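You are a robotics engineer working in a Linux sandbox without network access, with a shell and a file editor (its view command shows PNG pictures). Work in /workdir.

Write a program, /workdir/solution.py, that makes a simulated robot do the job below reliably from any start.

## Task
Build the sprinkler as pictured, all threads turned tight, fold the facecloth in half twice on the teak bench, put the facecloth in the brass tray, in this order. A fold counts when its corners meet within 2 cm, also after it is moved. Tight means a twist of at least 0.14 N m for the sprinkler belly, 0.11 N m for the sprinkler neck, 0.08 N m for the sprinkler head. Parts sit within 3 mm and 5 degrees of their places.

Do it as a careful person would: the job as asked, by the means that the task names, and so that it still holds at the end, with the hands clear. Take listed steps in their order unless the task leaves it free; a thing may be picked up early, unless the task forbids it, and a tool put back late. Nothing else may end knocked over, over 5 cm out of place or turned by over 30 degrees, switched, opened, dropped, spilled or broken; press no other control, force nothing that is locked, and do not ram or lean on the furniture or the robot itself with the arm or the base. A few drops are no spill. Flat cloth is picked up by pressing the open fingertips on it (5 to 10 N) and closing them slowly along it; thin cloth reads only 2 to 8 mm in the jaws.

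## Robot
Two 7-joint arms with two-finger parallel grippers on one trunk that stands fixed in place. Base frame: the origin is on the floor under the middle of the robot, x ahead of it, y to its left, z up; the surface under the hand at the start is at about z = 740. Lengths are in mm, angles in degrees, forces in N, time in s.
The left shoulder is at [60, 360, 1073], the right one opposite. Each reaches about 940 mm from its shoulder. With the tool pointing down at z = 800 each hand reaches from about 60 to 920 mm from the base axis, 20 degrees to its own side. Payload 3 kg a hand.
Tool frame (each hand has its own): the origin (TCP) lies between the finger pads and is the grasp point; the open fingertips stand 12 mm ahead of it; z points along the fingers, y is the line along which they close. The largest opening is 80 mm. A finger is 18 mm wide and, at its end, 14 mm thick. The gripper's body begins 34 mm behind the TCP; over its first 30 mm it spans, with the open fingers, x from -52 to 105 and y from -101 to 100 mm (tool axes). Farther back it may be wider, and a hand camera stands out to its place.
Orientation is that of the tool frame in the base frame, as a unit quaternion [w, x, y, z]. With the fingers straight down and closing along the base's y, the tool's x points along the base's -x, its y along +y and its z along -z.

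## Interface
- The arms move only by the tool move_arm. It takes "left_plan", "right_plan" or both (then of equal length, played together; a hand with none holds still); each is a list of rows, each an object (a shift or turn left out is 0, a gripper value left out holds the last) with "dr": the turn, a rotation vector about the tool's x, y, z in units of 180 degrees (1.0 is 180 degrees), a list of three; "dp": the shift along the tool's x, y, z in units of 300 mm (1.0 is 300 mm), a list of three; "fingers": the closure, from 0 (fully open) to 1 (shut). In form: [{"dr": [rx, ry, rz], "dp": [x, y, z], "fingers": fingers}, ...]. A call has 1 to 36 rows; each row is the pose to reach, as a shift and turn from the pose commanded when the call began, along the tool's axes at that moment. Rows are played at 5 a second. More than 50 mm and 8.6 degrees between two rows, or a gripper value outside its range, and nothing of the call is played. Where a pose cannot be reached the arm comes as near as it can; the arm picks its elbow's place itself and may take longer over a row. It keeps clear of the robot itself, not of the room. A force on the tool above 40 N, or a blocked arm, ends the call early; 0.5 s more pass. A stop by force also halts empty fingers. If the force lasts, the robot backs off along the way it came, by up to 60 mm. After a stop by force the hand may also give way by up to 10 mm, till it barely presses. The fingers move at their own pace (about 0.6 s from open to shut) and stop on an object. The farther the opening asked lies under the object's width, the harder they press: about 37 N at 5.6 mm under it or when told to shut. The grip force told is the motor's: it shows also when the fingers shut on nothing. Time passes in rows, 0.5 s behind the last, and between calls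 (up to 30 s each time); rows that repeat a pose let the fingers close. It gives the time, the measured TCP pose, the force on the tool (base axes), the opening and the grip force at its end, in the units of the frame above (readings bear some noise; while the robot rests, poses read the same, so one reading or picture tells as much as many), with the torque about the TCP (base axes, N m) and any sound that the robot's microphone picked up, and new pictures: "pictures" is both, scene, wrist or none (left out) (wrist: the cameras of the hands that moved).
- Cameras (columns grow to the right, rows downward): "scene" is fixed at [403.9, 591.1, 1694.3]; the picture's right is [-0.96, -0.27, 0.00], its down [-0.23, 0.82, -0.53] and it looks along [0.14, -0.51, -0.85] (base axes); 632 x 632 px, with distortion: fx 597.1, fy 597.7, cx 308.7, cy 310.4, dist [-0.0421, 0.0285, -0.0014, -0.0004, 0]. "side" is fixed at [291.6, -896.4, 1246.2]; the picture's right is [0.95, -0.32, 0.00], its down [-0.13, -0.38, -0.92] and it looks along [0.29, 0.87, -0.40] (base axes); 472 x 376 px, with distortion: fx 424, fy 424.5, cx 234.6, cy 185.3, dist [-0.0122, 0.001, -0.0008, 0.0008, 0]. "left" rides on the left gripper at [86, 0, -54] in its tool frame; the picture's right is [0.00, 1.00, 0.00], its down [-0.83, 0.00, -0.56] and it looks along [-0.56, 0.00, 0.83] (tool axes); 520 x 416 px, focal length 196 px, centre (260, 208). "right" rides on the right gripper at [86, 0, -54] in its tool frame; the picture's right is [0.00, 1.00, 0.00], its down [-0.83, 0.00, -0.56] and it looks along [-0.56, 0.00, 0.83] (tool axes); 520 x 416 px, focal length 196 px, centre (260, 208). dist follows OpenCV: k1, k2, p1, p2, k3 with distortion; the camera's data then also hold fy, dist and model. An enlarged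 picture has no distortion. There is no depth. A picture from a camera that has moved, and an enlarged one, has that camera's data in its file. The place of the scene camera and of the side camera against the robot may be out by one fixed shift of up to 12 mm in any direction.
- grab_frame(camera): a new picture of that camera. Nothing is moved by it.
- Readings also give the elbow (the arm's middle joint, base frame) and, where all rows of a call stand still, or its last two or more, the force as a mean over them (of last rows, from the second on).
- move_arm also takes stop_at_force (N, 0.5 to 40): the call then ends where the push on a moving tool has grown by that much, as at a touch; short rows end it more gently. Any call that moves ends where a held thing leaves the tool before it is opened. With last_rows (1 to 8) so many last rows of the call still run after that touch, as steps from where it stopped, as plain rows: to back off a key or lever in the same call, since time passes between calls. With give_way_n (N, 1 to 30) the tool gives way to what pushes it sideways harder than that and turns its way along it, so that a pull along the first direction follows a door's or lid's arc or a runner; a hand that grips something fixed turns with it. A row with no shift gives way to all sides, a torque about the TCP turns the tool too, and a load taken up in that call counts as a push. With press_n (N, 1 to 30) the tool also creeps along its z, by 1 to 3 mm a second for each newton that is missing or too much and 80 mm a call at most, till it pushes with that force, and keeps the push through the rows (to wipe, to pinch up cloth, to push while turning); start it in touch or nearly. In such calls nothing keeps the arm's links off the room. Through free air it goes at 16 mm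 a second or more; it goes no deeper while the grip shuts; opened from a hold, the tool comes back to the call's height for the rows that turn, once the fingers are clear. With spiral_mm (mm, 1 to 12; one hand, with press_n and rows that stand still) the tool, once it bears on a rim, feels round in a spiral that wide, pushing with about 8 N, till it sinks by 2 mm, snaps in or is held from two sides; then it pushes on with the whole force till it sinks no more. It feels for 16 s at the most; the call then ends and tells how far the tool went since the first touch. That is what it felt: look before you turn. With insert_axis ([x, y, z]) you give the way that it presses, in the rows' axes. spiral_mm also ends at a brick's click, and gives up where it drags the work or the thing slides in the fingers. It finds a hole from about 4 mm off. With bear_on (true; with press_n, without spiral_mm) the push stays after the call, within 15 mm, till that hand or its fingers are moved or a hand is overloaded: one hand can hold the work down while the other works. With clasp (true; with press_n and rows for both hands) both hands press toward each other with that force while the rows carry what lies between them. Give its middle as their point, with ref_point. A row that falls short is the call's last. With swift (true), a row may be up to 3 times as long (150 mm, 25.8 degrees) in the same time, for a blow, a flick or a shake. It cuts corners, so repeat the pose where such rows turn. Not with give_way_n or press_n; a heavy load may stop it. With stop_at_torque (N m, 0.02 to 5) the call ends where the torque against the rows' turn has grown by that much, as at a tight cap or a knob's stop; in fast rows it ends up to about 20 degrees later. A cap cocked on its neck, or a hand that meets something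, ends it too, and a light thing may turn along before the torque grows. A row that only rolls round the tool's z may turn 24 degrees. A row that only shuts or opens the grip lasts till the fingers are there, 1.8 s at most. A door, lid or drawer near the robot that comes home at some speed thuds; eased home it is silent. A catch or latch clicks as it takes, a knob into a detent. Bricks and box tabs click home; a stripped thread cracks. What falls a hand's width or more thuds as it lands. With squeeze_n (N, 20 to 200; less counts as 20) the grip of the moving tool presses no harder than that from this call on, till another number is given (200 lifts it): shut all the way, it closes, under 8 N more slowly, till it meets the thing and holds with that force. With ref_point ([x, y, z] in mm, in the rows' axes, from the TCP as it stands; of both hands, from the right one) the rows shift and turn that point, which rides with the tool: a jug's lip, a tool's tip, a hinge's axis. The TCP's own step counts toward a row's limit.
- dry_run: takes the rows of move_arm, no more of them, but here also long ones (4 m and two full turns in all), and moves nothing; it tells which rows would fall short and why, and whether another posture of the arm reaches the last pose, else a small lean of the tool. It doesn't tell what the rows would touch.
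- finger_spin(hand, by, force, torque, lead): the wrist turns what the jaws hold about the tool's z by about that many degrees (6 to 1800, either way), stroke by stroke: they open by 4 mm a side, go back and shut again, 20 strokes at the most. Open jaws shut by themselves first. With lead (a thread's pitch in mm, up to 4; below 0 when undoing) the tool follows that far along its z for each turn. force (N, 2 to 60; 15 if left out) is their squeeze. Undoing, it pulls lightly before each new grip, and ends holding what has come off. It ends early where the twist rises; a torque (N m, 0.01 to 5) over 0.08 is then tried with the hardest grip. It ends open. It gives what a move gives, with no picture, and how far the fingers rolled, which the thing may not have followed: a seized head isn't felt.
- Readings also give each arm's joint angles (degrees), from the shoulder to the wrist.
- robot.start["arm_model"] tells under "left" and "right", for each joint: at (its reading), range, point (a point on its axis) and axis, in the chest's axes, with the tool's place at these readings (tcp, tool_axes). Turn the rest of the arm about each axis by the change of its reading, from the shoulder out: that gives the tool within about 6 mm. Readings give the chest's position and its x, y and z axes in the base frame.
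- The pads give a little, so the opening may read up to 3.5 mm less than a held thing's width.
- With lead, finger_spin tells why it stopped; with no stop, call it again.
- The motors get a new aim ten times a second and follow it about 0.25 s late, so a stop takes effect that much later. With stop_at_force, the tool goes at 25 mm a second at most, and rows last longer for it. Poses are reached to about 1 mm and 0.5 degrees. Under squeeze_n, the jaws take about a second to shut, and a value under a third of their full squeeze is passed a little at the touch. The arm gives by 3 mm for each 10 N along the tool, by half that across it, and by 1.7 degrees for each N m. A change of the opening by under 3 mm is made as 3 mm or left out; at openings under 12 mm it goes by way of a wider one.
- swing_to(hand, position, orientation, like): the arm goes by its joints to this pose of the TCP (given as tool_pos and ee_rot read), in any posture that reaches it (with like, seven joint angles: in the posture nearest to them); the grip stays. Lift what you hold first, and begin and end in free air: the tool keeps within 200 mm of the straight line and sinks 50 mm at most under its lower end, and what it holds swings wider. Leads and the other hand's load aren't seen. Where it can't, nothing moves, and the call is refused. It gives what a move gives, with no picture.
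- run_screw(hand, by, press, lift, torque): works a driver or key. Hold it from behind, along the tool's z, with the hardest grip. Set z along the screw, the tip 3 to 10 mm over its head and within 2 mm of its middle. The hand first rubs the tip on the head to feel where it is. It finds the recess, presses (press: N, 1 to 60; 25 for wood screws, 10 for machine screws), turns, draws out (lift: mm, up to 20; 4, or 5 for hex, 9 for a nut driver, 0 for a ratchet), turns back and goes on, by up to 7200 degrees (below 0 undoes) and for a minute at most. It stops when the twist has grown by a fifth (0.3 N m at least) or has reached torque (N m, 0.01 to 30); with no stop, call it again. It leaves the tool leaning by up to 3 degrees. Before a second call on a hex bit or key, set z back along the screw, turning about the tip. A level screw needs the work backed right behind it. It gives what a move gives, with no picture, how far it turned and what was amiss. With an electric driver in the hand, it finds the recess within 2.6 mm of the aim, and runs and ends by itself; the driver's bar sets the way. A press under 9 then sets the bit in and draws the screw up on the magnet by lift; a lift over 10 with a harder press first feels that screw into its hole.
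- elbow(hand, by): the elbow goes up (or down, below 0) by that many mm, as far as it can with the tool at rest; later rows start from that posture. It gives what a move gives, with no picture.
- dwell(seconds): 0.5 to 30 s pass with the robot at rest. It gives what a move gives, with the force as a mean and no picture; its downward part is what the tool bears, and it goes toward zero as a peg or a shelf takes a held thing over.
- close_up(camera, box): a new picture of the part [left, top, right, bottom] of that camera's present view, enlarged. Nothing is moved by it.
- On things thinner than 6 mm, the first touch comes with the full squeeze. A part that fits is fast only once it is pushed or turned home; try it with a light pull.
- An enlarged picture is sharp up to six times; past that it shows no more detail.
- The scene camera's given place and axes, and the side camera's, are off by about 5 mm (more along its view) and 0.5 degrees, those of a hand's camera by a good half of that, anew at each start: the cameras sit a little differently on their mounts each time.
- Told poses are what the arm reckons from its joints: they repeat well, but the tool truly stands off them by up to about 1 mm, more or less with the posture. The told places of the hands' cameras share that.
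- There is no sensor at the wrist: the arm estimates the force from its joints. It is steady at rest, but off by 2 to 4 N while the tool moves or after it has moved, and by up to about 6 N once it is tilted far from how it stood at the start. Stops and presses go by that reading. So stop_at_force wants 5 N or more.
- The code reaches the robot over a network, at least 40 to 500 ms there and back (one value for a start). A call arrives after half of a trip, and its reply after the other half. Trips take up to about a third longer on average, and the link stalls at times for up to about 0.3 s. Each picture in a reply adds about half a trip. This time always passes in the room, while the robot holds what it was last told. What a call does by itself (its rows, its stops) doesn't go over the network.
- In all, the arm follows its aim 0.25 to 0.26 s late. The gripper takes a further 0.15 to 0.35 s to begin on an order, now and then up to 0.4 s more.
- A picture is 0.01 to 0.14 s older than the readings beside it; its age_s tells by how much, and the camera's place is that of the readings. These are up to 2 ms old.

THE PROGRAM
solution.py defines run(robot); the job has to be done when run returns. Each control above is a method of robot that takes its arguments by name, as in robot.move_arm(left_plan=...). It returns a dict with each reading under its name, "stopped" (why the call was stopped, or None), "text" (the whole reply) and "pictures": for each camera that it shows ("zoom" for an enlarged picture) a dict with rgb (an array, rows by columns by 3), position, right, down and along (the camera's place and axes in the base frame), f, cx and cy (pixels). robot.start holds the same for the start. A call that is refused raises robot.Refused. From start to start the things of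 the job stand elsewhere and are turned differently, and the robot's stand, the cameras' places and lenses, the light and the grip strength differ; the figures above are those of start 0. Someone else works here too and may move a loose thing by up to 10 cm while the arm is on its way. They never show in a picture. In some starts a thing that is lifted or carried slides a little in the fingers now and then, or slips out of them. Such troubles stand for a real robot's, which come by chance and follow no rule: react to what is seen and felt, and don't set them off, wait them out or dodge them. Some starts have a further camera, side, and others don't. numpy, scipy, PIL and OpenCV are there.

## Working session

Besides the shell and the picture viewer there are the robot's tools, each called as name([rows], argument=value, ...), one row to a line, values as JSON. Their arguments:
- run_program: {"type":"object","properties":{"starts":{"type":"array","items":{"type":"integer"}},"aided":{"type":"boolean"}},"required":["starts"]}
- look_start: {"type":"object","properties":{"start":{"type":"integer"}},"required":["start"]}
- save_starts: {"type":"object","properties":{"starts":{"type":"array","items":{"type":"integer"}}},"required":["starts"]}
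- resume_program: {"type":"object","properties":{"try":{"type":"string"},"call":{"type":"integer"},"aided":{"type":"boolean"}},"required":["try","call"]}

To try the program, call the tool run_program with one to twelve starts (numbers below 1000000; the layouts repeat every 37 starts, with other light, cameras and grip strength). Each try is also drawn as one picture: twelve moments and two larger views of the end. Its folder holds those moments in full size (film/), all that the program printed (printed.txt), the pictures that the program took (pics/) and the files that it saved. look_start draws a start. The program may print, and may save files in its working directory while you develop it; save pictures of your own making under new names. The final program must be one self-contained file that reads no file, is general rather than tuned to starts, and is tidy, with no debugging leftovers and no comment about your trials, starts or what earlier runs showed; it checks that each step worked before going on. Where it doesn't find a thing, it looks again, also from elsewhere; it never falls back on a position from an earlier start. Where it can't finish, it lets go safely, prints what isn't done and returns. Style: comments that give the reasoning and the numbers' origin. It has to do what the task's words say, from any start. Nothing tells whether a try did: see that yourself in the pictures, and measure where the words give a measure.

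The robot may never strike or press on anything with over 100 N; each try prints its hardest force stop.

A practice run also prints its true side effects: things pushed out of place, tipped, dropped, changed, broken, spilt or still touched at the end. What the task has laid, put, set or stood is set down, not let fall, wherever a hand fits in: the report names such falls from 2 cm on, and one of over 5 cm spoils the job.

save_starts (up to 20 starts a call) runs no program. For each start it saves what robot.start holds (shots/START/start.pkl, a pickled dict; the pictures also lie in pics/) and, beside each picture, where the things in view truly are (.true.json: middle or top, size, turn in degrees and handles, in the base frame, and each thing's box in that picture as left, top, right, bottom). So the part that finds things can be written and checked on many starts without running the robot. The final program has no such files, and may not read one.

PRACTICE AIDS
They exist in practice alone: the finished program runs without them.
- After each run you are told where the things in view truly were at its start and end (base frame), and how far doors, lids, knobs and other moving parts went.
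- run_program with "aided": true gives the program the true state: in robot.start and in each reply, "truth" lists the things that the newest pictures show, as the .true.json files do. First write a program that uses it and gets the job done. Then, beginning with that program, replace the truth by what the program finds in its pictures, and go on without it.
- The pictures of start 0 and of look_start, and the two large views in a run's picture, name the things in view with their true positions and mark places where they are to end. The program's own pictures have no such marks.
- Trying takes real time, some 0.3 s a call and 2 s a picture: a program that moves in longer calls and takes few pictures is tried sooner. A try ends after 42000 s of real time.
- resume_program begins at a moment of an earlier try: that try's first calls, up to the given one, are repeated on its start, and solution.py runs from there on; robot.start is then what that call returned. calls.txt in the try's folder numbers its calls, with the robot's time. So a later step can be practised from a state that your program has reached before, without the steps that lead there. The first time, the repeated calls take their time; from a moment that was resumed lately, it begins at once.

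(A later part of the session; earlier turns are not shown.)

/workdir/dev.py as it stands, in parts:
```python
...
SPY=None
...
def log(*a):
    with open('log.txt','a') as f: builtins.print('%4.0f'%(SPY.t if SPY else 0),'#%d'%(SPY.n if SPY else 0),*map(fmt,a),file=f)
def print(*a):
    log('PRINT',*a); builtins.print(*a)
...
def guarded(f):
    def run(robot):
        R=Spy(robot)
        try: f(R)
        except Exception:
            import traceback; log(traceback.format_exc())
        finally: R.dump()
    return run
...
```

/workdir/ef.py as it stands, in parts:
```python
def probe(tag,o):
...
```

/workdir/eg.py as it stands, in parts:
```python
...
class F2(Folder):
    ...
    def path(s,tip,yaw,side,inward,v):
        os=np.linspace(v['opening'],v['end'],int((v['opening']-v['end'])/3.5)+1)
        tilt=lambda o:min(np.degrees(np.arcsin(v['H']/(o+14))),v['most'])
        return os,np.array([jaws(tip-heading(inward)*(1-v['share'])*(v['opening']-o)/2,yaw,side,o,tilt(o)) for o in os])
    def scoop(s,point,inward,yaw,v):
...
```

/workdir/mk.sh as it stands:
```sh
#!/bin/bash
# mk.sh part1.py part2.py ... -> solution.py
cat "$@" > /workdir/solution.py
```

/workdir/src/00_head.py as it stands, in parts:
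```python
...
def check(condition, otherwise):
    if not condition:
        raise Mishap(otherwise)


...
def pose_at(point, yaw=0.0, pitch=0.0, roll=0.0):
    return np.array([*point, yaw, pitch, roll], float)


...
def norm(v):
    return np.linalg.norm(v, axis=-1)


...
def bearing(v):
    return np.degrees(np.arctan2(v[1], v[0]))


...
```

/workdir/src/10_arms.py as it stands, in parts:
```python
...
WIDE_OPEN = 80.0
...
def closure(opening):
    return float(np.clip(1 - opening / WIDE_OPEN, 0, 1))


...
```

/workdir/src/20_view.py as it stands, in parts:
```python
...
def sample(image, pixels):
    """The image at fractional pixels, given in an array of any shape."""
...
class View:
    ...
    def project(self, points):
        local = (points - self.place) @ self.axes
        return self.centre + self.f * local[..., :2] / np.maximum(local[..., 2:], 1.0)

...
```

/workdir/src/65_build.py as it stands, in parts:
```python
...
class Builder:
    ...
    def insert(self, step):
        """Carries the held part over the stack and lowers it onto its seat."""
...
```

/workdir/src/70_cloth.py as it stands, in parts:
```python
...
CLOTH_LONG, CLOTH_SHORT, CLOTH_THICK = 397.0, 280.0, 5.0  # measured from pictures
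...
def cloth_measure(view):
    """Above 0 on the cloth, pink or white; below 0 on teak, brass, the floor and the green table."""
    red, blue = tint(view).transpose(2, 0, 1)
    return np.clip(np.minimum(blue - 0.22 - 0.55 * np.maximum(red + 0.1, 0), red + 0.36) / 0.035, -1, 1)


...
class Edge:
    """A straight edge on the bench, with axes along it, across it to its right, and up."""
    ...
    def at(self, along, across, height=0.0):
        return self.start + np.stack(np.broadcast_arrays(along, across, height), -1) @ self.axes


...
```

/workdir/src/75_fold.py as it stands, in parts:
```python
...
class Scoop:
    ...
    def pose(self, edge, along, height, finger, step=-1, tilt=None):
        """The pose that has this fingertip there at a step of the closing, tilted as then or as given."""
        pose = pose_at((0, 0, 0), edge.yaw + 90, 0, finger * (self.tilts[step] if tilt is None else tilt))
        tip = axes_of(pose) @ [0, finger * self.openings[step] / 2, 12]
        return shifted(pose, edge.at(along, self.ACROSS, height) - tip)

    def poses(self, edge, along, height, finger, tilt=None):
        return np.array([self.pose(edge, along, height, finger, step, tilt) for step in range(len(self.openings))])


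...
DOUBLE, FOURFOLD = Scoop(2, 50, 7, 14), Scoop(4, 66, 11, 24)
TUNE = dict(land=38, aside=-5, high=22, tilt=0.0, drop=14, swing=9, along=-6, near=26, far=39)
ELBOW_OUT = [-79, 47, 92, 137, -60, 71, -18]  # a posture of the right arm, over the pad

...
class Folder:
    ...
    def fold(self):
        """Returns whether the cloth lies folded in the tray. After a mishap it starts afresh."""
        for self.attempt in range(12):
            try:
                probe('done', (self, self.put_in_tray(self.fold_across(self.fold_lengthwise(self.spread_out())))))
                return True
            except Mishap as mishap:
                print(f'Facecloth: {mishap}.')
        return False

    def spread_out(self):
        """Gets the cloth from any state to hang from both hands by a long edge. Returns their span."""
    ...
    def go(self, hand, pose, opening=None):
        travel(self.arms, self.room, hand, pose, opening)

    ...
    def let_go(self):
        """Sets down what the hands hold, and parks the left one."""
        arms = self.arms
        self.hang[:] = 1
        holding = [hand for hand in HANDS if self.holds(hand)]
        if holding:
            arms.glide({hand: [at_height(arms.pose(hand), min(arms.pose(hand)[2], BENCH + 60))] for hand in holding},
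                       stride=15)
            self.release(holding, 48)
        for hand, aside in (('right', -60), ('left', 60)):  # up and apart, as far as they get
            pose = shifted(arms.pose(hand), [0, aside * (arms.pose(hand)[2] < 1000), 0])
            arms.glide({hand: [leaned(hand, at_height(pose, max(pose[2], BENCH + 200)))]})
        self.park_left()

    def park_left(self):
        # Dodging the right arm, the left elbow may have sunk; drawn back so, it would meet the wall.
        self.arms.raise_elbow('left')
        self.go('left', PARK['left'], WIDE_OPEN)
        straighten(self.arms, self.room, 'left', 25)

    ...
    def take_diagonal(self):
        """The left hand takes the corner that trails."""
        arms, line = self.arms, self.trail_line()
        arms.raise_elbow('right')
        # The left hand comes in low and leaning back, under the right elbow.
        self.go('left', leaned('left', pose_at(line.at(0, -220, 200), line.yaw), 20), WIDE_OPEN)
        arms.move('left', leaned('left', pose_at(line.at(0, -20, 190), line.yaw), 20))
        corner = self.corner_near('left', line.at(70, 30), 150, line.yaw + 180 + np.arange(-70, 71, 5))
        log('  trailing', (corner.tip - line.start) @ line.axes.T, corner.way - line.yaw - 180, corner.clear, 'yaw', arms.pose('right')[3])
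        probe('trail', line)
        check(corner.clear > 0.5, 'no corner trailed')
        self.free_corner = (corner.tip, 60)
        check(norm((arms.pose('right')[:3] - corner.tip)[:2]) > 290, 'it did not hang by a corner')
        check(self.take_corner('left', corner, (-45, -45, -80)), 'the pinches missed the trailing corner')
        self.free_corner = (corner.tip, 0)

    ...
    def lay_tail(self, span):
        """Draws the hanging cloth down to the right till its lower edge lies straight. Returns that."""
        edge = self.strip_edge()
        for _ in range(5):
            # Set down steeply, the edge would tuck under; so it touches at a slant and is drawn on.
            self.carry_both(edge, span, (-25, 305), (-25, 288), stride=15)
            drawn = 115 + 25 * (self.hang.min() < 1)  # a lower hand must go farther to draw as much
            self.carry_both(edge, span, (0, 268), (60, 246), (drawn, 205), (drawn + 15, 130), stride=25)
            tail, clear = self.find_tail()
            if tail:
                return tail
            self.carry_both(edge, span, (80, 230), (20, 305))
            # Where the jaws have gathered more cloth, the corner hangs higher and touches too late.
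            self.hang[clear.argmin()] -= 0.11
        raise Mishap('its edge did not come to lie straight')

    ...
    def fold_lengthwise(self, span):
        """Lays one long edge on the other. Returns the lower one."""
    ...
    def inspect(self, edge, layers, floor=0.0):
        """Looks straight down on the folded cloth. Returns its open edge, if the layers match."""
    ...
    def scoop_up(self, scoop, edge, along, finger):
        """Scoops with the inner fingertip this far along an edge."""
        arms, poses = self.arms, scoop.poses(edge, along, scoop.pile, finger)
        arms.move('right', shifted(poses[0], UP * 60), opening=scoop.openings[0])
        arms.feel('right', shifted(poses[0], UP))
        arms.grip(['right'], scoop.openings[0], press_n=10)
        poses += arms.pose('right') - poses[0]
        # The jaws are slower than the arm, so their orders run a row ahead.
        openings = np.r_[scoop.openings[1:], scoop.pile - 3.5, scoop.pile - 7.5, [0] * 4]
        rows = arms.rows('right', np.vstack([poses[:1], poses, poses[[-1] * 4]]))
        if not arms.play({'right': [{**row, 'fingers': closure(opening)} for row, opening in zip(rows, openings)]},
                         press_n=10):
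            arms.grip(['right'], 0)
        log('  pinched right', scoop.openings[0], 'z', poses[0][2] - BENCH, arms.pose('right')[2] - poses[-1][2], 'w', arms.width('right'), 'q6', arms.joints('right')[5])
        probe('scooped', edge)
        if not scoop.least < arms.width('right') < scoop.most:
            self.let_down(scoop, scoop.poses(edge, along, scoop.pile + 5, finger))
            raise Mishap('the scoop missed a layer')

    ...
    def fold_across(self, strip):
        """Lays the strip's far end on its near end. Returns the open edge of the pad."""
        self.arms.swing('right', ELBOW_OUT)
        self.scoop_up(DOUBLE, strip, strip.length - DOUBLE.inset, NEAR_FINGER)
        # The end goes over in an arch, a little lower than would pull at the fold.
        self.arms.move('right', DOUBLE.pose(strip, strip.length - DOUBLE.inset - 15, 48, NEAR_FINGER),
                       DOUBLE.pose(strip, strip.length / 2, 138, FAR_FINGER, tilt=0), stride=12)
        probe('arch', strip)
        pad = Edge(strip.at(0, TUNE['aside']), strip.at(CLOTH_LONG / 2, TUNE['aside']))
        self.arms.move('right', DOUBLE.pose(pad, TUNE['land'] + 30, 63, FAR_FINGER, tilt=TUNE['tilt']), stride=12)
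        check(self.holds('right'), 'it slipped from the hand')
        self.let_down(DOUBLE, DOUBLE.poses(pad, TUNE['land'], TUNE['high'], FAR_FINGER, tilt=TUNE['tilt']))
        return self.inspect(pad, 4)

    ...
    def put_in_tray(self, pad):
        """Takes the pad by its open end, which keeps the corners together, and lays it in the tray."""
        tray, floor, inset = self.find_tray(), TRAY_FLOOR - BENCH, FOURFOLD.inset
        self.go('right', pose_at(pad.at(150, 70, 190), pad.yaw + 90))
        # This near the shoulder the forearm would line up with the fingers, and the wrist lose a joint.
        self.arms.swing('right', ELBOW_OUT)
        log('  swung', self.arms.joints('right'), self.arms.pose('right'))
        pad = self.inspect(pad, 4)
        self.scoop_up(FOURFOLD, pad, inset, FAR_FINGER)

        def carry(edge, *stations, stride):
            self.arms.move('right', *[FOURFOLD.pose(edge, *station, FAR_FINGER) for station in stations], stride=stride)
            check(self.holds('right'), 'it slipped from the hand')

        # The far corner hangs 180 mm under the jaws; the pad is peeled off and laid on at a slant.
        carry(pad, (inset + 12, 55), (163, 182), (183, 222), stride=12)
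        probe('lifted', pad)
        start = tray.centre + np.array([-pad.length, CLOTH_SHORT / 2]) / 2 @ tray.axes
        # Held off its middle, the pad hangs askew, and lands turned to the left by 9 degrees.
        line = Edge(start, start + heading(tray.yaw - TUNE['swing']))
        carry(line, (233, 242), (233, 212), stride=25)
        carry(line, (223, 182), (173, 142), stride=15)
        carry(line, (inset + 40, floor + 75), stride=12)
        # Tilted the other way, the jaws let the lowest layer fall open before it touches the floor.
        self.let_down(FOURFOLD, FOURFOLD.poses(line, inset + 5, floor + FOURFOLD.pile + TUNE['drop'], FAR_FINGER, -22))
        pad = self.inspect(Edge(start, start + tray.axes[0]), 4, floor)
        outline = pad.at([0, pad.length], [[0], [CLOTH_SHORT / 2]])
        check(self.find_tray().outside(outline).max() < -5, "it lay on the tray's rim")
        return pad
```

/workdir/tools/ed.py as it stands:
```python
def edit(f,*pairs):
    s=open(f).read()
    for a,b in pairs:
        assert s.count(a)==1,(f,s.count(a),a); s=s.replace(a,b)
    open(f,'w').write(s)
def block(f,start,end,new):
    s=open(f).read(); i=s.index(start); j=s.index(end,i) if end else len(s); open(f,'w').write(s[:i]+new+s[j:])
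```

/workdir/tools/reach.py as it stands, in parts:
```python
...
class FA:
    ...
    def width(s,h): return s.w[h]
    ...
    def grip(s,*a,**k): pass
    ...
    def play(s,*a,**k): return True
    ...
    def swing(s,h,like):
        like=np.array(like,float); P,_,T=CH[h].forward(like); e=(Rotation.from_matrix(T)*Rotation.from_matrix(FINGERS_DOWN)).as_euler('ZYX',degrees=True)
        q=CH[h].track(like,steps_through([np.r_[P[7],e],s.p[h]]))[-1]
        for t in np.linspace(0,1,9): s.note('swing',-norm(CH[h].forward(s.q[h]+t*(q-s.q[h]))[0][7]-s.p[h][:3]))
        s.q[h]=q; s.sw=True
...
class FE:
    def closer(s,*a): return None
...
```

```bash
cd /workdir && ls runs/050_start5/ | head -20; ls runs/051_start1 | head -20; for r in 050_start5 051_start1; do f=runs/$r/solution.py; [ -f $f ] && { grep -n "^TUNE" $f; sed -n '/def put_in_tray/,/return pad/p' $f > /tmp/$r.txt; }; done; diff /tmp/050_start5.txt /tmp/051_start1.txt; grep -h " piece " runs/051_start*/log.txt | grep -v "T piece" | sed -e 's/.*\]\] //' | awk '{print}' | grep -E "L \[(1|2)" | sed -e 's/rough.*//' | head -60 | column -c 200
```

```text
calls.txt
film
film.png
log.txt
moves.pkl
pics
printed.txt
shots.pkl
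solution.py
calls.txt
film
film.png
log.txt
moves.pkl
pics
printed.txt
shots.pkl
solution.py
1768:TUNE = dict(land=50, aside=-9, high=22, tilt=0.0, drop=14, swing=9)
1796:TUNE = dict(land=38, aside=-5, high=22, tilt=0.0, drop=14, swing=9, along=-6, near=26, far=39)
8,13c8,9
<         for _ in range(3):
<             pad = self.inspect(pad, 4)
<             if self.scoop_up(FOURFOLD, pad, inset, FAR_FINGER):
<                 break
<         else:
<             raise Mishap('the scoops missed a layer')
---
>         pad = self.inspect(pad, 4)
>         self.scoop_up(FOURFOLD, pad, inset, FAR_FINGER)
30,161c26,29
<         return self.inspect(Edge(start, start + tray.axes[0]), 4, floor)
< 
< 
< # ---------------------------------------------------------------- the job
< def leave_off(arms, let_go):
<     """Ends with nothing in the hands and with the hands clear, as far as the arms can still move."""
<     for _ in range(3):
<         try:
<             return let_go()
<         except Mishap as mishap:
<             print(f'Letting go: {mishap}.')
<     for hand in HANDS:  # the plain way: down till what is held bears on something, open, and up
<         with contextlib.suppress(Mishap):
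<             if arms.reply[hand + '_finger_force'] > 5:
<                 arms.feel(hand, at_height(arms.pose(hand), BENCH + 25))
<                 arms.grip([hand], WIDE_OPEN)
<             arms.rise(hand, OVER_ALL)
< 
< 
< def run(robot):
<     arms = Arms(robot)
<     eyes = Eyes(arms)
<     builder = Builder(arms, eyes)
<     if not builder.build():
<         # The steps have to be taken in their order, so the cloth stays as it lies.
<         leave_off(arms, builder.free_the_hand)
<         missing = ', '.join(step.shape.name for step in STEPS[builder.built:])
<         print(f'Not done: the sprinkler (it lacks: {missing}), folding the facecloth, putting it in the tray.')
<         return
<     folder = Folder(arms, eyes, builder.room)
<     folded = folder.fold()
<     leave_off(arms, folder.let_go)
<     print('Done.' if folded else 'The sprinkler is built. Not done: folding the facecloth, putting it in the tray.')
< 
< 
< # ---- dev hooks
< import builtins, pickle, time
< SPY=None
< def fmt(a):
<     if isinstance(a,Part):
<         t=SPY.truth.get(a.shape.name) if SPY else None
<         e=' err%s/%d'%(fmt(a.at(SH0[a.shape.name].height/2)-t['centre']),t['tilt']) if t else ''
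<         return '%s%s t%.0f az%.0f%s'%(a.shape.name,fmt(a.centre.round()),a.tilt,bearing(a.axis),e)
<     if isinstance(a,(np.ndarray,list,tuple)): return '['+' '.join(fmt(x) for x in a)+']'
<     if isinstance(a,(float,np.floating)): return ('%.2f'%a if abs(a)<1 else '%.1f'%a).rstrip('0').rstrip('.')
<     return str(a)
< SH0={s.name:s for s in (FOOT,BELLY,THIMBLE,NECK,COLLAR,HEAD)}
< def log(*a):
<     with open('log.txt','a') as f: builtins.print('%4.0f'%(SPY.t if SPY else 0),'#%d'%(SPY.n if SPY else 0),*map(fmt,a),file=f)
< def print(*a):
<     log('PRINT',*a); builtins.print(*a)
< def extra(r):
<     std=('time_s','left_','right_','chest','left joints','right joints','stops so far','head pan','hardest press')
<     return [l[:200] for l in r['text'].split('\n') if not l.startswith(std)]
< class Spy:
<     def __init__(s,robot):
<         global SPY; SPY=s
<         s.robot=robot; s.start=robot.start; s.Refused=robot.Refused; s.truth={}; s.shots=[]; s.moves=[]; s.tag=''; s.t=0; s.n=0; s.w=80; s.note(robot.start)
<     def note(s,r):
<         s.t=r.get('time_s') or s.t; s.w={h:r.get(h+'_grip_width') for h in HANDS} if r.get('left_grip_width') is not None else s.w
<         for t in r.get('truth') or []: s.truth[t['name'].split()[-1] if t['name']!='towel tray' else 'towel']=t
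<     def __getattr__(s,name):
<         f=getattr(s.robot,name)
<         def call(**kw):
<             r=f(**kw); s.note(r); s.n+=1
<             if name in('grab_frame','close_up'):
<                 for p in r['pictures'].values():
<                     s.shots.append((s.n,{k:v for k,v in p.items() if k!='rgb'},dict(s.truth),s.w.get(kw['camera'],80)))
<             elif name!='dry_run':
<                 s.moves.append((s.n,name,kw,{k:v for k,v in r.items() if k not in('pictures','truth')}))
<                 e=[x for x in extra(r) if 'changed by as much' not in x and x.strip()]
<                 if e: log('   !',e)
<             return r
<         return call
<     def dump(s): pickle.dump(s.shots,open('shots.pkl','wb')); pickle.dump(({k:v for k,v in s.start.items() if k!='pictures'},s.moves),open('moves.pkl','wb'))
< def guarded(f):
<     def run(robot):
<         R=Spy(robot)
<         try: f(R)
<         except Exception:
<             import traceback; log(traceback.format_exc())
<         finally: R.dump()
<     return run
< def true_room(A,T):
<     L=Layout.__new__(Layout); b=T['board']; t=T['tray']; l=T['leaflet']; B=T['bench']['top']
<     L.board=Oblong(b['centre'],b['yaw']+90,BOARD_SIZE); L.tray=Oblong(t['centre'],t['yaw']+90,TRAY_SIZE)
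<     L.leaflet=Oblong(np.array(l['centre'])-83*heading(l['yaw']+90),l['yaw']+90,(30,420)); L.front=B[0]-399; L.wall=B[1]+650
<     room=Room(L,A.chain); room.parts['foot']=stack_at(np.array(T['foot']['centre']),5)
<     return room
< def true_corners(tag='',camera='scene'):
<     SPY.truth.pop('facecloth',None)
<     for c in (camera,'right','left'):
<         SPY.grab_frame(camera=c)
<         if 'facecloth' in SPY.truth: break
<     t=SPY.truth['facecloth']; C=np.array(t['own_corners'],float)
<     if tag: log(tag,C.round(),'open',t['lies_open'],'top',t['top_z'])
<     return C
< HEAPS=np.array([[704,-246,515,-354],[684,-247,483,-332],[725,-187,582,-333],[737,-280,624,-464],[649,-425,464,-555],[651,-269,481,-411],[630,-316,434,-398],[771,-332,567,-401],[662,-291,469,-396],[814,-305,614,-367],[679,-233,563,-405],[587,-252,380,-331],[612,-318,495,-483],[701,-219,527,-353],[646,-187,477,-335],[635,-211,490,-341],[603,-316,468,-459],[609,-222,429,-343],[666,-256,469,-328],[687,-291,504,-419],[729,-224,544,-341],[755,-194,563,-284],[718,-334,538,-450],[616,-169,452,-315],[733,-302,622,-501],[670,-261,484,-370],[592,-218,425,-359],[631,-246,483,-403],[731,-375,546,-491],[688,-211,517,-330],[621,-198,430,-288],[665,-201,556,-398],[627,-328,454,-451],[684,-203,540,-345],[735,-326,571,-472],[774,-217,584,-333],[764,-239,589,-365]])
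< def layout_index(C): return int(norm(HEAPS-np.r_[C[1][:2],C[3][:2]]).argmin())
< def probe(tag,o):
<     if tag=='tray':
<         t=SPY.truth.get('tray')
<         if t: log('   tray err',(o.centre-t['centre'])[:2],wrap(2*(o.yaw-t['yaw']-90))/2)
<         return
<     if tag=='done': log('DONE'); return after(*o)
<     if tag in('tail','piece','corner','trail','third') and 'facecloth' in SPY.truth: C=np.array(SPY.truth['facecloth']['own_corners'],float)
<     else:
<         try: C=true_corners('','scene' if tag in('stretched','steep') else 'right')
<         except KeyError: return
<     if tag=='corner': k=norm(C-o.tip).argmin(); log('   corner',o.tip[:2],o.way,o.clear,'T',k,(C[k]-o.tip).round()); return
<     d=spatial.distance.squareform(spatial.distance.pdist(C[:,:2])); t=SPY.truth['facecloth']
<     log('   T',tag,((C-o.start)@o.axes.T).round(),'max',d.max().round(),'open',t['lies_open'],'top',t['top_z']-BENCH)
< def after(F,pad): pass
< def dev_folder(R):
<     A=Arms(R); E=Eyes(A); T=dict(R.truth)
<     if 'leaflet' not in T: T['leaflet']=dict(centre=[T['board']['centre'][0]+400,T['board']['centre'][1],0],yaw=-90)
<     room=true_room(A,T); foot=room.parts['foot']=stack_at(np.array(T['foot']['centre']),0)
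<     views=[]; spot=at_height(foot.centre+[-60,150,0],1040); b=bearing(foot.centre-spot)
<     for d in (-25,25):
<         A.move('left',pose_at(spot,b+d)); views.append(E.closer('left',foot.envelope(18)))
<     m=np.zeros(6); align(views,foot,(0,0,0,0),(12,8,6,4,3,2,1.5,1,0.7,0.7),m); E.mount['left']=m
<     return Folder(A,E,room)
< def attempts(F,n,rest=lambda F,span:F.put_in_tray(F.fold_across(F.fold_lengthwise(span)))):
<     for _ in range(n):
<         try: rest(F,F.spread_out()); log('DONE'); return True
<         except Mishap as m: print('Facecloth:',m)
<         finally: F.attempt+=1
< run=guarded(run)
< def after(F,pad):
<     A=F.arms; p=pose_at(pad.at(13,13,60),pad.yaw+90)
<     A.move('right',p,opening=0); A.feel('right',at_height(p,BENCH+30),stride=2); A.grip(['right'],0,press_n=6); log('  pat z',A.pose('right')[2]-BENCH)
<     A.ease('right'); A.move('right',shifted(A.pose('right'),UP*40),stride=10); F.inspect(pad,4,4)
---
>         pad = self.inspect(Edge(start, start + tray.axes[0]), 4, floor)
>         outline = pad.at([0, pad.length], [[0], [CLOTH_SHORT / 2]])
>         check(self.find_tray().outside(outline).max() < -5, "it lay on the tray's rim")
>         return padbash: column: command not found
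```

```bash
cd /workdir && grep -n "def tint" -A16 src/*.py | cut -c1-170; cat src/50_room.py
```

```text
src/40_bench.py:28:def tint(view):
src/40_bench.py-29-    """The picture's hues, counted from the teak's."""
src/40_bench.py-30-    return view.hue - commonest(view.hue[::4, ::4].reshape(-1, 2), TEAK_HUE)
src/40_bench.py-31-
src/40_bench.py-32-
src/40_bench.py-33-class Oblong:
src/40_bench.py-34-    """A level rectangle."""
src/40_bench.py-35-
src/40_bench.py-36-    def __init__(self, centre, yaw, size):
src/40_bench.py-37-        self.centre, self.yaw, self.half = np.array(centre, float), yaw, np.array(size) / 2
src/40_bench.py-38-        self.axes = np.array([heading(yaw), heading(yaw + 90)])
src/40_bench.py-39-
src/40_bench.py-40-    def local(self, points):
src/40_bench.py-41-        return (points - self.centre) @ self.axes.T
src/40_bench.py-42-
src/40_bench.py-43-    def outside(self, points):
src/40_bench.py-44-        """How far points lie outside, seen from above; below 0 they are inside."""


# ---------------------------------------------------------------- keeping clear
SHOULDER = {'left': np.array([60.0, 360.0, 1073.0]), 'right': np.array([60.0, -360.0, 1073.0])}
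WRIST_BACK = 207.0  # from the TCP to the wrist's joint, by the arm's model
WOUND_UP, UNWOUND = 95.0, -150.0  # yaws, counted from the arm's heading, short of joint 7's ends


def arm_heading(hand, point):
    return bearing(point[:3] - SHOULDER[hand])


def in_reach(hand, pose):
    """A quick rule, drawn from dry runs, for the poses that an arm takes without changing posture."""
    wrist = backed(pose, WRIST_BACK)[:3]
    return (290 < norm(wrist - SHOULDER[hand]) < 725
            and UNWOUND - 8 < pose[3] - arm_heading(hand, wrist) < WOUND_UP + 8)


def block_gap(pose, opening, points):
    """The least distance from the hand to these points."""
    blocks = hand_blocks(opening)
    local = ((points - pose[:3]) @ axes_of(pose))[:, None]
    local = local[norm(local[:, 0] - [0, 0, -50]) < 165]
    return norm(np.maximum(np.maximum(blocks[:, 0] - local, local - blocks[:, 1]), 0)).min(initial=40)


def block_corners(pose, opening):
    blocks = hand_blocks(opening)
    corners = blocks[:, list(itertools.product((0, 1), repeat=3)), [0, 1, 2]].reshape(-1, 3)
    return pose[:3] + corners @ axes_of(pose).T


Stance = namedtuple('Stance', 'hand pose joints')
Route = namedtuple('Route', 'ways end')


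def stance(arms, hand):
    return Stance(hand, arms.pose(hand), arms.joints(hand))


class Room:
    """The things on the bench, for the hands and the arms to keep clear of."""

    def __init__(self, layout, chains):
        self.layout, self.chains = layout, chains
        self.solids = layout.solids()
        self.parts = {}  # by name; the foot stands for all that is built on it

    def others(self, name):
        return [part for key, part in self.parts.items() if key != name]

    def obstacles(self, but=None):
        return np.vstack([self.solids] + [part.surface() for part in self.others(but)])

    def ball_gap(self, centres, radii, points):
        """The least distance from these balls to the points, the wall and the ground."""
        gaps = [spatial.distance.cdist(centres, points).min(1), self.layout.wall - centres[:, 1],
                centres[:, 2] - self.layout.floor(centres)]
        return (np.min(gaps, axis=0) - radii).min()

    def gap(self, pose, opening, points, load=None):
        """The hand's least distance to the points and the wall; below 0 if it is too low."""
        corners = block_corners(pose, opening)
        if (corners[:, 2] < self.layout.floor(corners) + 1).any():
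            return -1.0
        gaps = [block_gap(pose, opening, points), self.layout.wall - 10 - corners[:, 1].max()]
        if load:
            gaps.append(self.ball_gap(load.centre[None], load.shape.reach, points))
        return min(gaps)

    def lets_in(self, hand, pose, opening, points, margin):
        """Whether the hand can come to this pose both from above and along its fingers."""
        way = [pose, *(backed(pose, d) for d in (20, 45, 70)),
               *(shifted(start, UP * d) for start in (pose, backed(pose, 60)) for d in (30, 70, 120))]
        return all(in_reach(hand, stage) for stage in way[:4]) and all(
            self.gap(stage, opening, points) >= margin for stage in way)

    def trace(self, start, ways, points):
        """The stance after these waypoints, if the joints get there and the links stay clear."""
        chain = self.chains[start.hand]
        postures = chain.track(start.joints, steps_through([start.pose, *ways], turn=12))
        # An arm that is nearer than 15 mm to something already may at least move away.
        margin = min(15, self.ball_gap(*chain.balls(start.joints), points) - 3)
        if postures and all(self.ball_gap(*chain.balls(q), points) > margin for q in postures[::-1]):
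            return Stance(start.hand, ways[-1], postures[-1])
        return None

    def route(self, start, goal, opening, load=None):
        """The lowest way up, across and down to a pose that is clear, or None."""
        points = self.obstacles(load and load.shape.name)

        def crossings():
            for z in start.pose[2] + np.arange(0, 330, 30):
                first, last = at_height(start.pose, z), at_height(goal, max(z, goal[2]))
                upright = [np.r_[pose[:4], 0, 0] for pose in (first, last)]
                for ways in ([first, last], [first, *upright, last]):
                    if all(self.gap(pose, opening, points, load and load.carried(start.pose, pose)) > 18
                           for pose in steps_through(ways, stride=25, turn=12)):
                        yield ways

        for ways in itertools.islice(crossings(), 5):
            end = self.trace(start, [*ways, goal], points)
            if end:
                return Route(ways, end)
        return None


def straighten(arms, room, hand, beyond=50):
    """Move by move the shoulder's joints wind up against each other; this undoes it in time."""
    if np.abs(arms.joints(hand)[[0, 2]]).max() > beyond:
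        # Here the upper arm stands upright, so those joints turn back without moving the hand.
        travel(arms, room, hand, pose_at(SHOULDER[hand] + [530, 0, 20]))
        arms.unwind(hand)
        log('  unwound', arms.joints(hand), arms.pose(hand))


LOOSE_TOP = BOARD_TOP + NECK.height + 30  # under this the TCP may meet a thing that was moved


def travel(arms, room, hand, goal, opening=None, load=None):
    """Takes the hand up, across and down to a pose."""
    widest = max(arms.width(hand), opening or 0)
    route = room.route(stance(arms, hand), goal, widest, load)
    if not route:
        arms.raise_elbow(hand)
        route = room.route(stance(arms, hand), goal, widest, load)
    if not route:
        raise Mishap('there was no clear way')
    first, *ways = route.ways
    if first[2] > arms.pose(hand)[2] + 1:
        arms.move(hand, first)
    arms.move(hand, *ways, at_height(goal, np.clip(LOOSE_TOP, goal[2], ways[-1][2])), opening=opening)
    if arms.pose(hand)[2] > goal[2] + 2 and arms.feel(hand, goal):
        raise Mishap('something was in the way')
```

```bash
cd /workdir && python3 - <<'E'
import sys; sys.path.insert(0,'tools')
from ed import *
f='src/75_fold.py'
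edit(f,
("TUNE = dict(land=38, aside=-5, high=22, tilt=0.0, drop=14, swing=9, along=-6, near=26, far=39)",
 "TUNE = dict(land=34, aside=-6, high=22, tilt=0.0, drop=14, swing=9, along=-8, near=26, far=40)"),
("for self.attempt in range(12):","for self.attempt in range(24):"),
("""        self.free_corner = (corner.tip, 60)
        check(norm((arms.pose('right')[:3] - corner.tip)[:2]) > 290, 'it did not hang by a corner')
""","""        # It is next taken up by this corner, or dropped afresh, lest one fold lead to another.
        self.free_corner = (corner.tip, 60 * (self.attempt % 3 < 2))
        check(norm((arms.pose('right')[:3] - corner.tip)[:2]) > 335, 'it did not hang by a corner')
"""),
("""            if tail:
                return tail
""","""            if tail:
                return tail
            check(clear.max() > 0.65, 'it hung in a tangle')
"""),
("""        self.park_left()
        self.inspect(tail, 2)
        return tail
""","""        self.park_left()
        return tail
"""),
("""        arms.grip(['right'], scoop.openings[0], press_n=10)
        poses += arms.pose('right') - poses[0]
        # The jaws are slower than the arm, so their orders run a row ahead.
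        openings = np.r_[scoop.openings[1:], scoop.pile - 3.5, scoop.pile - 7.5, [0] * 4]
        rows = arms.rows('right', np.vstack([poses[:1], poses, poses[[-1] * 4]]))
        if not arms.play({'right': [{**row, 'fingers': closure(opening)} for row, opening in zip(rows, openings)]},
                         press_n=10):
            arms.grip(['right'], 0)
""","""        for _ in range(6):  # a jolt in the pile may stop the call; it then goes on from where it was
            step = np.abs(scoop.openings - arms.width('right')).argmin()
            arms.grip(['right'], scoop.openings[step], press_n=10)
            poses[:, 2] += arms.pose('right')[2] - poses[step, 2]
            rows = arms.rows('right', np.vstack([poses[step], poses[step:], poses[[-1] * 4]]))
            # The jaws are slower than the arm, so their orders run a row ahead.
            openings = np.r_[scoop.openings[step + 1:], scoop.pile - 3.5, scoop.pile - 7.5, [0] * 4]
            rows = [{**row, 'fingers': closure(opening)} for row, opening in zip(rows, openings)]
            if arms.play({'right': rows}, press_n=10) or arms.width('right') < scoop.openings[-1]:
                break
"""),
("""        self.arms.swing('right', ELBOW_OUT)
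        self.scoop_up(DOUBLE,""","""        outline = self.inspect(strip, 2)
        overhang = (strip.start - outline.at(outline.length, 0)) @ strip.axes[1]
        check(overhang < 14, 'its upper layer lay askew')
        self.arms.swing('right', ELBOW_OUT)
        self.scoop_up(DOUBLE,"""),
("""        pad = Edge(strip.at(0, TUNE['aside']), strip.at(CLOTH_LONG / 2, TUNE['aside']))
""","""        # What the upper layer overhangs at the far end is shared out between the two sides.
        pad = Edge(*strip.at([0, CLOTH_LONG / 2], 0.6 * overhang + TUNE['aside']))
"""),
("""        self.go('right', pose_at(pad.at(150, 70, 190), pad.yaw + 90))
""","""        self.go('left', pose_at(LOOKOUT, bearing(pad.start - LOOKOUT)), WIDE_OPEN)
        self.go('right', pose_at(pad.at(150, 70, 190), pad.yaw + 90))
"""),
("""        carry(pad, (inset + 12, 55), (163, 182), (183, 222), stride=12)
        probe('lifted', pad)
""","""        carry(pad, (inset + 12, 55), (130, 137), stride=12)
        # The jaws' width does not tell if the lowest layer was missed; it would still lie there.
        view = self.eyes.closer('left', pad.at([-80, 150], [[-50], [110]]).reshape(-1, 3))
        left = sample(np.float32(cloth_measure(view)), view.project(pad.at(*np.mgrid[30:75, 10:36], CLOTH_THICK))) > 0
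        log('  left behind', left.mean())
        probe('lifted', pad)
        check(left.mean() < 0.25, 'the scoop missed the lowest layer')
        carry(pad, (163, 182), (183, 222), stride=12)
"""),
("""ELBOW_OUT = [""","""LOOKOUT = np.array([450.0, 400.0, 1090.0])  # from here the left camera sees over the sprinkler to the pad
ELBOW_OUT = ["""),
("""        outline = pad.at([0, pad.length], [[0], [CLOTH_SHORT / 2]])
""","""        probe('oblique', (self, pad))
        outline = pad.at([0, pad.length], [[0], [CLOTH_SHORT / 2]])
"""),
)
edit('ef.py',("    if tag=='done':","""    if tag=='oblique':
        F,pad=o; F.eyes.closer('left',pad.at([-20,60],[[-20],[60]],[[[0]],[[40]]]).reshape(-1,3)); return
    if tag=='done':"""))
E
grep -n "def commonest" -A14 src/40_bench.py; cat src/65_build.py
```

```text
20:def commonest(hues, guess):
21-    """The peak of these hues that lies nearest to a guess."""
22-    for reach in (0.2, 0.12, 0.08):
23-        near = hues[norm(hues - guess) < reach]
24-        guess = np.median(near, axis=0) if len(near) > 50 else guess
25-    return guess
26-
27-
28-def tint(view):
29-    """The picture's hues, counted from the teak's."""
30-    return view.hue - commonest(view.hue[::4, ::4].reshape(-1, 2), TEAK_HUE)
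31-
32-
33-class Oblong:
34-    """A level rectangle."""


# ---------------------------------------------------------------- building the sprinkler
STROKE = WOUND_UP - UNWOUND - 5
# The foot is loose on the board. A light push keeps it still while a thread runs in. It then
# slips round at about 0.013 N m for each newton, so the push sets the twist and also limits it.
LIGHT_PUSH, FIRM_PUSHES = 7, (15, 18, 21, 24)
# A part finds its seat from about 1.2 mm off, so these aims leave no gap between them.
NUDGES = [np.zeros(3)] + [heading(angle) * reach for reach, count in ((1.4, 6), (2.8, 12))
                          for angle in np.arange(count) * 360 / count]
STAND_ASIDE = pose_at((450, -450, OVER_ALL))  # where the right hand waits
CROWDED = 125  # nearer to the foot than this, the hand's body may not fit in beside the stack


class Builder:
    """Builds the sprinkler on its foot with the left hand."""

    def __init__(self, arms, eyes):
        self.arms, self.eyes = arms, eyes
        self.scout = Scout(arms, eyes)
        self.built = 0  # steps that are done
        self.started = False  # whether the next step's part has got onto its seat
        self.held = None  # the part in the hand as it lay when it was taken, and the grip

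    @property
    def room(self):
        return self.scout.room

    def build(self):
        """Returns whether the sprinkler is complete."""
        mishaps = []  # how many steps were done at each
        while mishaps.count(self.built) < 8:
            try:
                self.free_the_hand()
                self.arms.rise('right', OVER_ALL)
                self.arms.move('right', STAND_ASIDE)
                self.scout.survey(self.built, self.started, len(mishaps))
                while self.built < len(STEPS):
                    self.add(STEPS[self.built])
                self.arms.rise('left', OVER_ALL)
                return True
            except Mishap as mishap:
                print(f'Sprinkler: {mishap}.')
                mishaps.append(self.built)
        return False

    def add(self, step):
        if self.started:
            part = self.on_its_seat(step)
            self.take(part, top_grip(part, step, arm_heading('left', part.centre) + WOUND_UP))
        else:
            if self.built < 3:
                self.clear_round_the_foot()
            self.take(*self.ready(step))
            self.insert(step)
        if step.thread:
            self.screw(step)
        else:
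            self.arms.roll('left', 20, press_n=LIGHT_PUSH)  # a little turn lets it slip home
        self.let_go()
        part = self.on_its_seat(step)
        if abs(part.at(0)[2] - BOARD_TOP - step.seat) > 2.5 or part.tilt > 4:
            raise Mishap(f'the {step.shape.name} is not home')
        self.built, self.started = self.built + 1, False

    def on_its_seat(self, step):
        part = self.scout.inspect(self.built)
        if part is None:
            self.started = False
            raise Mishap(f'the {step.shape.name} is not on its seat')
        return part

    def ready(self, step):
        """Gets a part to stand upright where it can be taken from above. Returns it and that grip."""
        name = step.shape.name
        for _ in range(7):
            part = self.scout.study(name)
            grip = plan_top_grip(self.arms, self.room, part, step) if part.tilt < 6 else None
            if grip:
                return part, grip
            if not self.shift(part, step):  # clear the nearest neighbour away
                gaps = {other.shape.name: norm(other.surface() - part.centre).min() for other in self.room.others(name)}
                near = sorted((other for other in gaps if other != 'foot' and gaps[other] < CROWDED), key=gaps.get)
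                if not any(self.shift(self.scout.study(other)) for other in near):
                    raise Mishap(f'there was no way to take the {name}')
        raise Mishap(f'the {name} would not stand up')

    def shift(self, part, step=None):
        """Sets a part down in the open; for a step, nearer upright. Returns whether there was a way."""
        plan = (step and part.tilt >= 6 and plan_move(self.arms, self.room, part, tippings(part, step))
                or plan_move(self.arms, self.room, part, carryings(part)))
        log('  move', plan)
        if plan:
            self.take(part, plan[0])
            self.set_down(plan[1])
        return bool(plan)

    def clear_round_the_foot(self):
        """Moves the last parts off, where the hand could not get at them beside the tall neck."""
        for step in STEPS[3:]:
            part = self.room.parts.get(step.shape.name)
            if part and norm((part.centre - self.room.parts['foot'].centre)[:2]) < CROWDED:
                self.shift(self.scout.study(step.shape.name), step)

    def take(self, part, grip):
        """Grips a part, if it is still where it was seen."""
        arms, name, pose = self.arms, part.shape.name, grip.pose
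        lookout, hover = hover_over(part, pose)
        travel(arms, self.room, 'left', lookout, WIDE_OPEN)
        view = self.eyes.closer('left', part.envelope(8))
        again = align([view], part, (1, 1, 0.5, 1), windows=(1.5, 1, 0.7))
        log('  check', name, again.centre - part.centre, edge_support([view], again))
        if edge_support([view], again) < 0.3 or norm(again.centre - part.centre) > 2.5:
            raise Mishap(f'the {name} has moved')
        arms.grip(['left'], grip.opening)
        if arms.feel('left', hover, pose) and norm((arms.pose('left') - pose)[:3]) > 2.5:
            raise Mishap(f'the hand touched something on its way to the {name}')
        arms.grip(['left'], 0)
        self.held = (part, grip._replace(pose=arms.pose('left')))
        log('  took', name, arms.width('left'), grip.width, (arms.pose('left') - pose))
        self.check_hold()

    def check_hold(self):
        part, grip = self.held
        # A part gripped askew, or at a flange, may go over onto a narrower piece.
        if not grip.width / 2 < self.arms.width('left') < grip.width + 5:
            raise Mishap(f'the {part.shape.name} is not properly in the hand')

    def load(self):
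        part, grip = self.held
        return part.carried(grip.pose, self.arms.pose('left'))

    def set_down(self, place):
        arms = self.arms
        travel(arms, self.room, 'left', shifted(place, UP * 20), load=self.load())
        self.check_hold()
        arms.feel('left', shifted(place, -UP * 3), stride=2)
        log('  set down', arms.pose('left') - place, arms.width('left'))
        arms.move('left', shifted(arms.pose('left'), UP * 1.0))
        part = self.load()
        self.room.parts[part.shape.name] = part
        self.let_go()

    def let_go(self):
        """Takes the push off, opens the jaws just enough, and draws them back off the part."""
        arms = self.arms
        arms.ease('left')
        if self.held:
            arms.open_slowly(['left'], max(self.held[1].opening, arms.width('left') + JAW_PLAY[-1]), 4)
        self.held = None
        pose = arms.pose('left')
        arms.move('left', backed(pose, 15), backed(pose, 55), stride=15)

    def free_the_hand(self):
        """After a mishap: sets down what is still held, and backs off."""
        arms = self.arms
        if self.held and not self.started and arms.width('left') > 4:
            grip = Grip(arms.pose('left'), arms.width('left'), arms.width('left') + JAW_PLAY[0])
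            self.held = (self.load(), grip)
            place = plan_set_down(self.room, stance(arms, 'left'), *self.held, grip.pose[4])
            if place is None:
                raise Mishap('there was no room to set the part down')
            self.set_down(place)
        elif self.held or arms.pose('left')[2] < 1000:
            self.let_go()

    def foot_of_load(self, step):
        """Where the bottom of the upright part in the hand is, counted from the TCP."""
        pose = self.arms.pose('left')
        fingers = axes_of(pose)[:, 2]
        meant = Part(step.shape, pose[:3] + fingers * (step.top_grip[0] - step.shape.height / 2), -fingers)
        views = [self.eyes.closer('left', meant.envelope(14))]
        # It may have slid toward the tips.
        fits = [align(views, Part(step.shape, meant.centre + fingers * slid, -fingers),
                      (0.7, 0.7, 3, 2), windows=(4, 3, 2, 1.5, 1, 0.7)) for slid in (0, 5, 10, 15)]
        part = max(fits, key=lambda fit: edge_support(views, fit))
        log('  in hand', part.at(0) - meant.at(0), part.tilt, edge_support(views, part))
        if (edge_support(views, part) < SURE or part.tilt > 4
                or norm((part.centre - meant.centre)[:2]) > 3):
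            raise Mishap(f'the {step.shape.name} has slipped askew in the hand')
        return part.at(0) - pose[:3]

    def insert(self, step):
        """Carries the held part over the stack and lowers it onto its seat."""
        arms, room, name = self.arms, self.room, step.shape.name
        stack = room.parts['foot']
        over = stack.at(stack.shape.height + step.top_grip[0] + 22)
        yaw = arm_heading('left', over) + WOUND_UP
        travel(arms, room, 'left', pose_at(over, yaw - 180), load=self.load())
        views = [self.eyes.closer('left', stack.envelope(10))]
        arms.move('left', pose_at(over, yaw))
        views.append(self.eyes.closer('left', stack.envelope(10)))
        self.check_hold()
        stack = self.scout.locate_stack(views, self.built)
        offset = self.foot_of_load(step)
        seat = stack.at(step.seat + step.run)
        for nudge in NUDGES:
            aim = pose_at(seat + nudge - offset, yaw)
            clear = stack.at(stack.shape.height + 5)[2] - offset[2]
            arms.settle('left', at_height(aim, clear))
            arms.feel('left', shifted(aim, -UP * 4), stride=2)
            log('  inserted', name, nudge[:2], arms.pose('left') - aim, arms.reply['left_contact_force'])
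            if arms.pose('left')[2] < aim[2] + 2.5:
                break
            arms.move('left', at_height(arms.pose('left'), clear + 10))
            self.check_hold()
            again = self.foot_of_load(step)
            if abs(again[2] - offset[2]) > 2.5:  # it has slid since
                offset = again
        else:
            raise Mishap(f'the {name} did not go in')
        arms.ease('left')
        self.started = True
        del room.parts[name]
        room.parts['foot'] = stack_at(stack.centre, self.built + 1)

    def twist(self, **options):
        """Turns on in short steps and returns the mean torque, whose error changes with each move."""
        readings = []
        for _ in range(6):
            self.arms.roll('left', 7, **options)
            readings.append(self.arms.reply['left_ft_torque'][2])
        log('    twist', options, np.mean(readings), readings, self.arms.pose('left')[2], self.arms.width('left'))
        return np.mean(readings)

    def wind_back(self, pose, width):
        """Opens the jaws round the part and turns them back for the next stroke."""
        arms = self.arms
        arms.ease('left')
        arms.grip(['left'], width + 16)
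        # The pads may have slid down to a wider piece, which they would rub on their way round.
        arms.move('left', np.r_[pose[:3] + UP * 2, arms.pose('left')[3], 0, 0])
        arms.roll('left', arms.pose('left')[3] - pose[3])
        arms.move('left', pose)

    def screw(self, step):
        """Turns the held part in, stroke by stroke, till it bears the twist that the task asks for."""
        arms, thread, width = self.arms, step.thread, step.top_grip[1]
        home = at_height(arms.pose('left'), BOARD_TOP + step.seat + step.top_grip[0])
        strokes = int(np.ceil(thread.turns * 360 / STROKE))
        for left in range(strokes)[::-1]:
            arms.roll('left', STROKE, press_n=LIGHT_PUSH)
            log('    stroke', arms.pose('left') - home, arms.width('left'), arms.reply['left_ft_torque'][2])
            self.wind_back(shifted(home, UP * step.run * left / strokes), width)
            if left:
                arms.grip(['left'], 0)
                self.check_hold()
        # What the torque reads with nothing in the jaws, over the same stretch of the turn.
        idle = np.mean([self.twist(), self.twist()])
        for push in FIRM_PUSHES:
            self.wind_back(home, width)
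            arms.grip(['left'], 0)
            self.check_hold()
            for _ in range(3):
                if self.twist(press_n=push) - idle > thread.twist:
                    return
                if arms.pose('left')[2] < home[2] - 5:  # the pads have slid down the part
                    break
        raise Mishap(f'the {step.shape.name} did not come tight')
```

```bash
cd /workdir && python3 - <<'E'
import sys; sys.path.insert(0,'tools')
from ed import *
edit('src/75_fold.py',("press_n=10) or arms.width('right') < scoop.openings[-1]:","press_n=10):"))
E
cat > e23.py <<'E'
whole=run
def after(F,pad):
    if getattr(F,'again',0) or SPY.t>1500: return
    F.again=1
    for F.attempt in range(F.attempt+1,F.attempt+4):
        try: F.put_in_tray(F.fold_across(F.fold_lengthwise(F.spread_out()))); log('DONE'); return
        except Mishap as m: print('Facecloth:',m)
run=guarded(whole)
E
./mk.sh src/*.py dev.py ef.py e23.py && python3 -c "
import importlib.util as u; s=u.spec_from_file_location('s','solution.py'); m=u.module_from_spec(s); s.loader.exec_module(m); print('ok')"; cat tools/reach.py | head -40
```

```text
ok
# offline: runs the Folder's choreography on a fake robot that only tracks the joints. usage: reach.py [layouts] [D along]
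exec(open('/workdir/tools/lay.py').read().split("if __name__")[0])
def probe(*a): pass
def log(*a): pass
DA=float(sys.argv[2]) if len(sys.argv)>2 else 50
class FA:
    def __init__(s,room):
        s.room=room; s.chain=CH; s.p={h:pose_at(S0[h+'_tool_pos']) for h in HANDS}; s.q={h:CH[h].told.copy() for h in HANDS}; s.w={h:80 for h in HANDS}; s.robot=s; s.worst={}; s.pts=room.obstacles(); s.tag=''; s.reply={h+k:0 for h in HANDS for k in('_finger_force','_contact_force')}
    def dwell(s,**k): pass
    def pose(s,h): return s.p[h].copy()
    def joints(s,h): return s.q[h]
    def width(s,h): return s.w[h]
    def note(s,k,v):
        import inspect
        if v<s.worst.get(k,(1e9,))[0]: s.worst[k]=(round(v),'/'.join([f.function for f in inspect.stack(0) if f.function in dir(Folder) and f.function not in('go','spread_out')][:2]),*s.p['left'][:3].round().astype(int).tolist(),*s.p['right'][:3].round().astype(int).tolist())
    def glide(s,ways,**k):
        if 'stop_at_force' in k:
            a=np.array([s.p[h] for h in HANDS]); b=np.array([ways[h][0] for h in HANDS]); d0=norm((a[0]-a[1])[:3]); d1=norm((b[0]-b[1])[:3]); t=(d1-40-d0)/(d1-d0)
            s.move_all({h:[p] for h,p in zip(HANDS,a+(b-a)*t)}); return False
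        s.move_all(ways); return True
    def move_all(s,ways,opening=None,**k):
        hands=list(ways); pts=np.array([[s.p[h],*ways[h]] for h in hands]).swapaxes(0,1)
        for st in steps_through(pts,40,10):
            for h,p in zip(hands,st):
                q=CH[h].track(s.q[h],p[None])
                if q is None: s.note('FAIL '+h,-norm(backed(p,207)[:3]-SHOULDER[h])); s.worst['q']=(0,s.q[h].round().tolist(),p.round().tolist())
                else: s.q[h]=q[0]
                s.note('joint '+h,min((s.q[h]-CH[h].low).min(),(CH[h].high-s.q[h]).min())); s.p[h]=p; s.note('reach '+h,800-norm(backed(p,207)[:3]-SHOULDER[h]))
                if h=='right' and p[2]<800: s.note('q6',abs(s.q[h][5]))
                s.note('link',s.room.ball_gap(*CH[h].balls(s.q[h]),s.pts))
                if p[2]>800: s.note('hand',s.room.gap(p,40,s.pts))
            B=[CH[h].balls(s.q[h]) for h in HANDS]
            B=[(np.vstack([c,s.p[h][:3]+np.array([[0,-65,-65],[0,65,-65],[65,0,-70]])@axes_of(s.p[h]).T]),np.r_[r,42,42,45]) for (c,r),h in zip(B,HANDS)]
            s.note('arms',(spatial.distance.cdist(B[0][0],B[1][0])-B[0][1][:,None]-B[1][1]).min())
    def move(s,h,*w,**k): s.move_all({h:w},**k)
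    def feel(s,h,*w,**k): s.move(h,*[at_height(x,max(x[2],755)) for x in w]); return False
    def grip(s,*a,**k): pass
    def raise_elbow(s,h):
        c=CH[h]; P=c.forward(s.q[h])[0]; z0=P[3][2]
        if abs((P[3]-P[0])@unit(np.cross(P[4]-P[0],UP)))<=60: return
```

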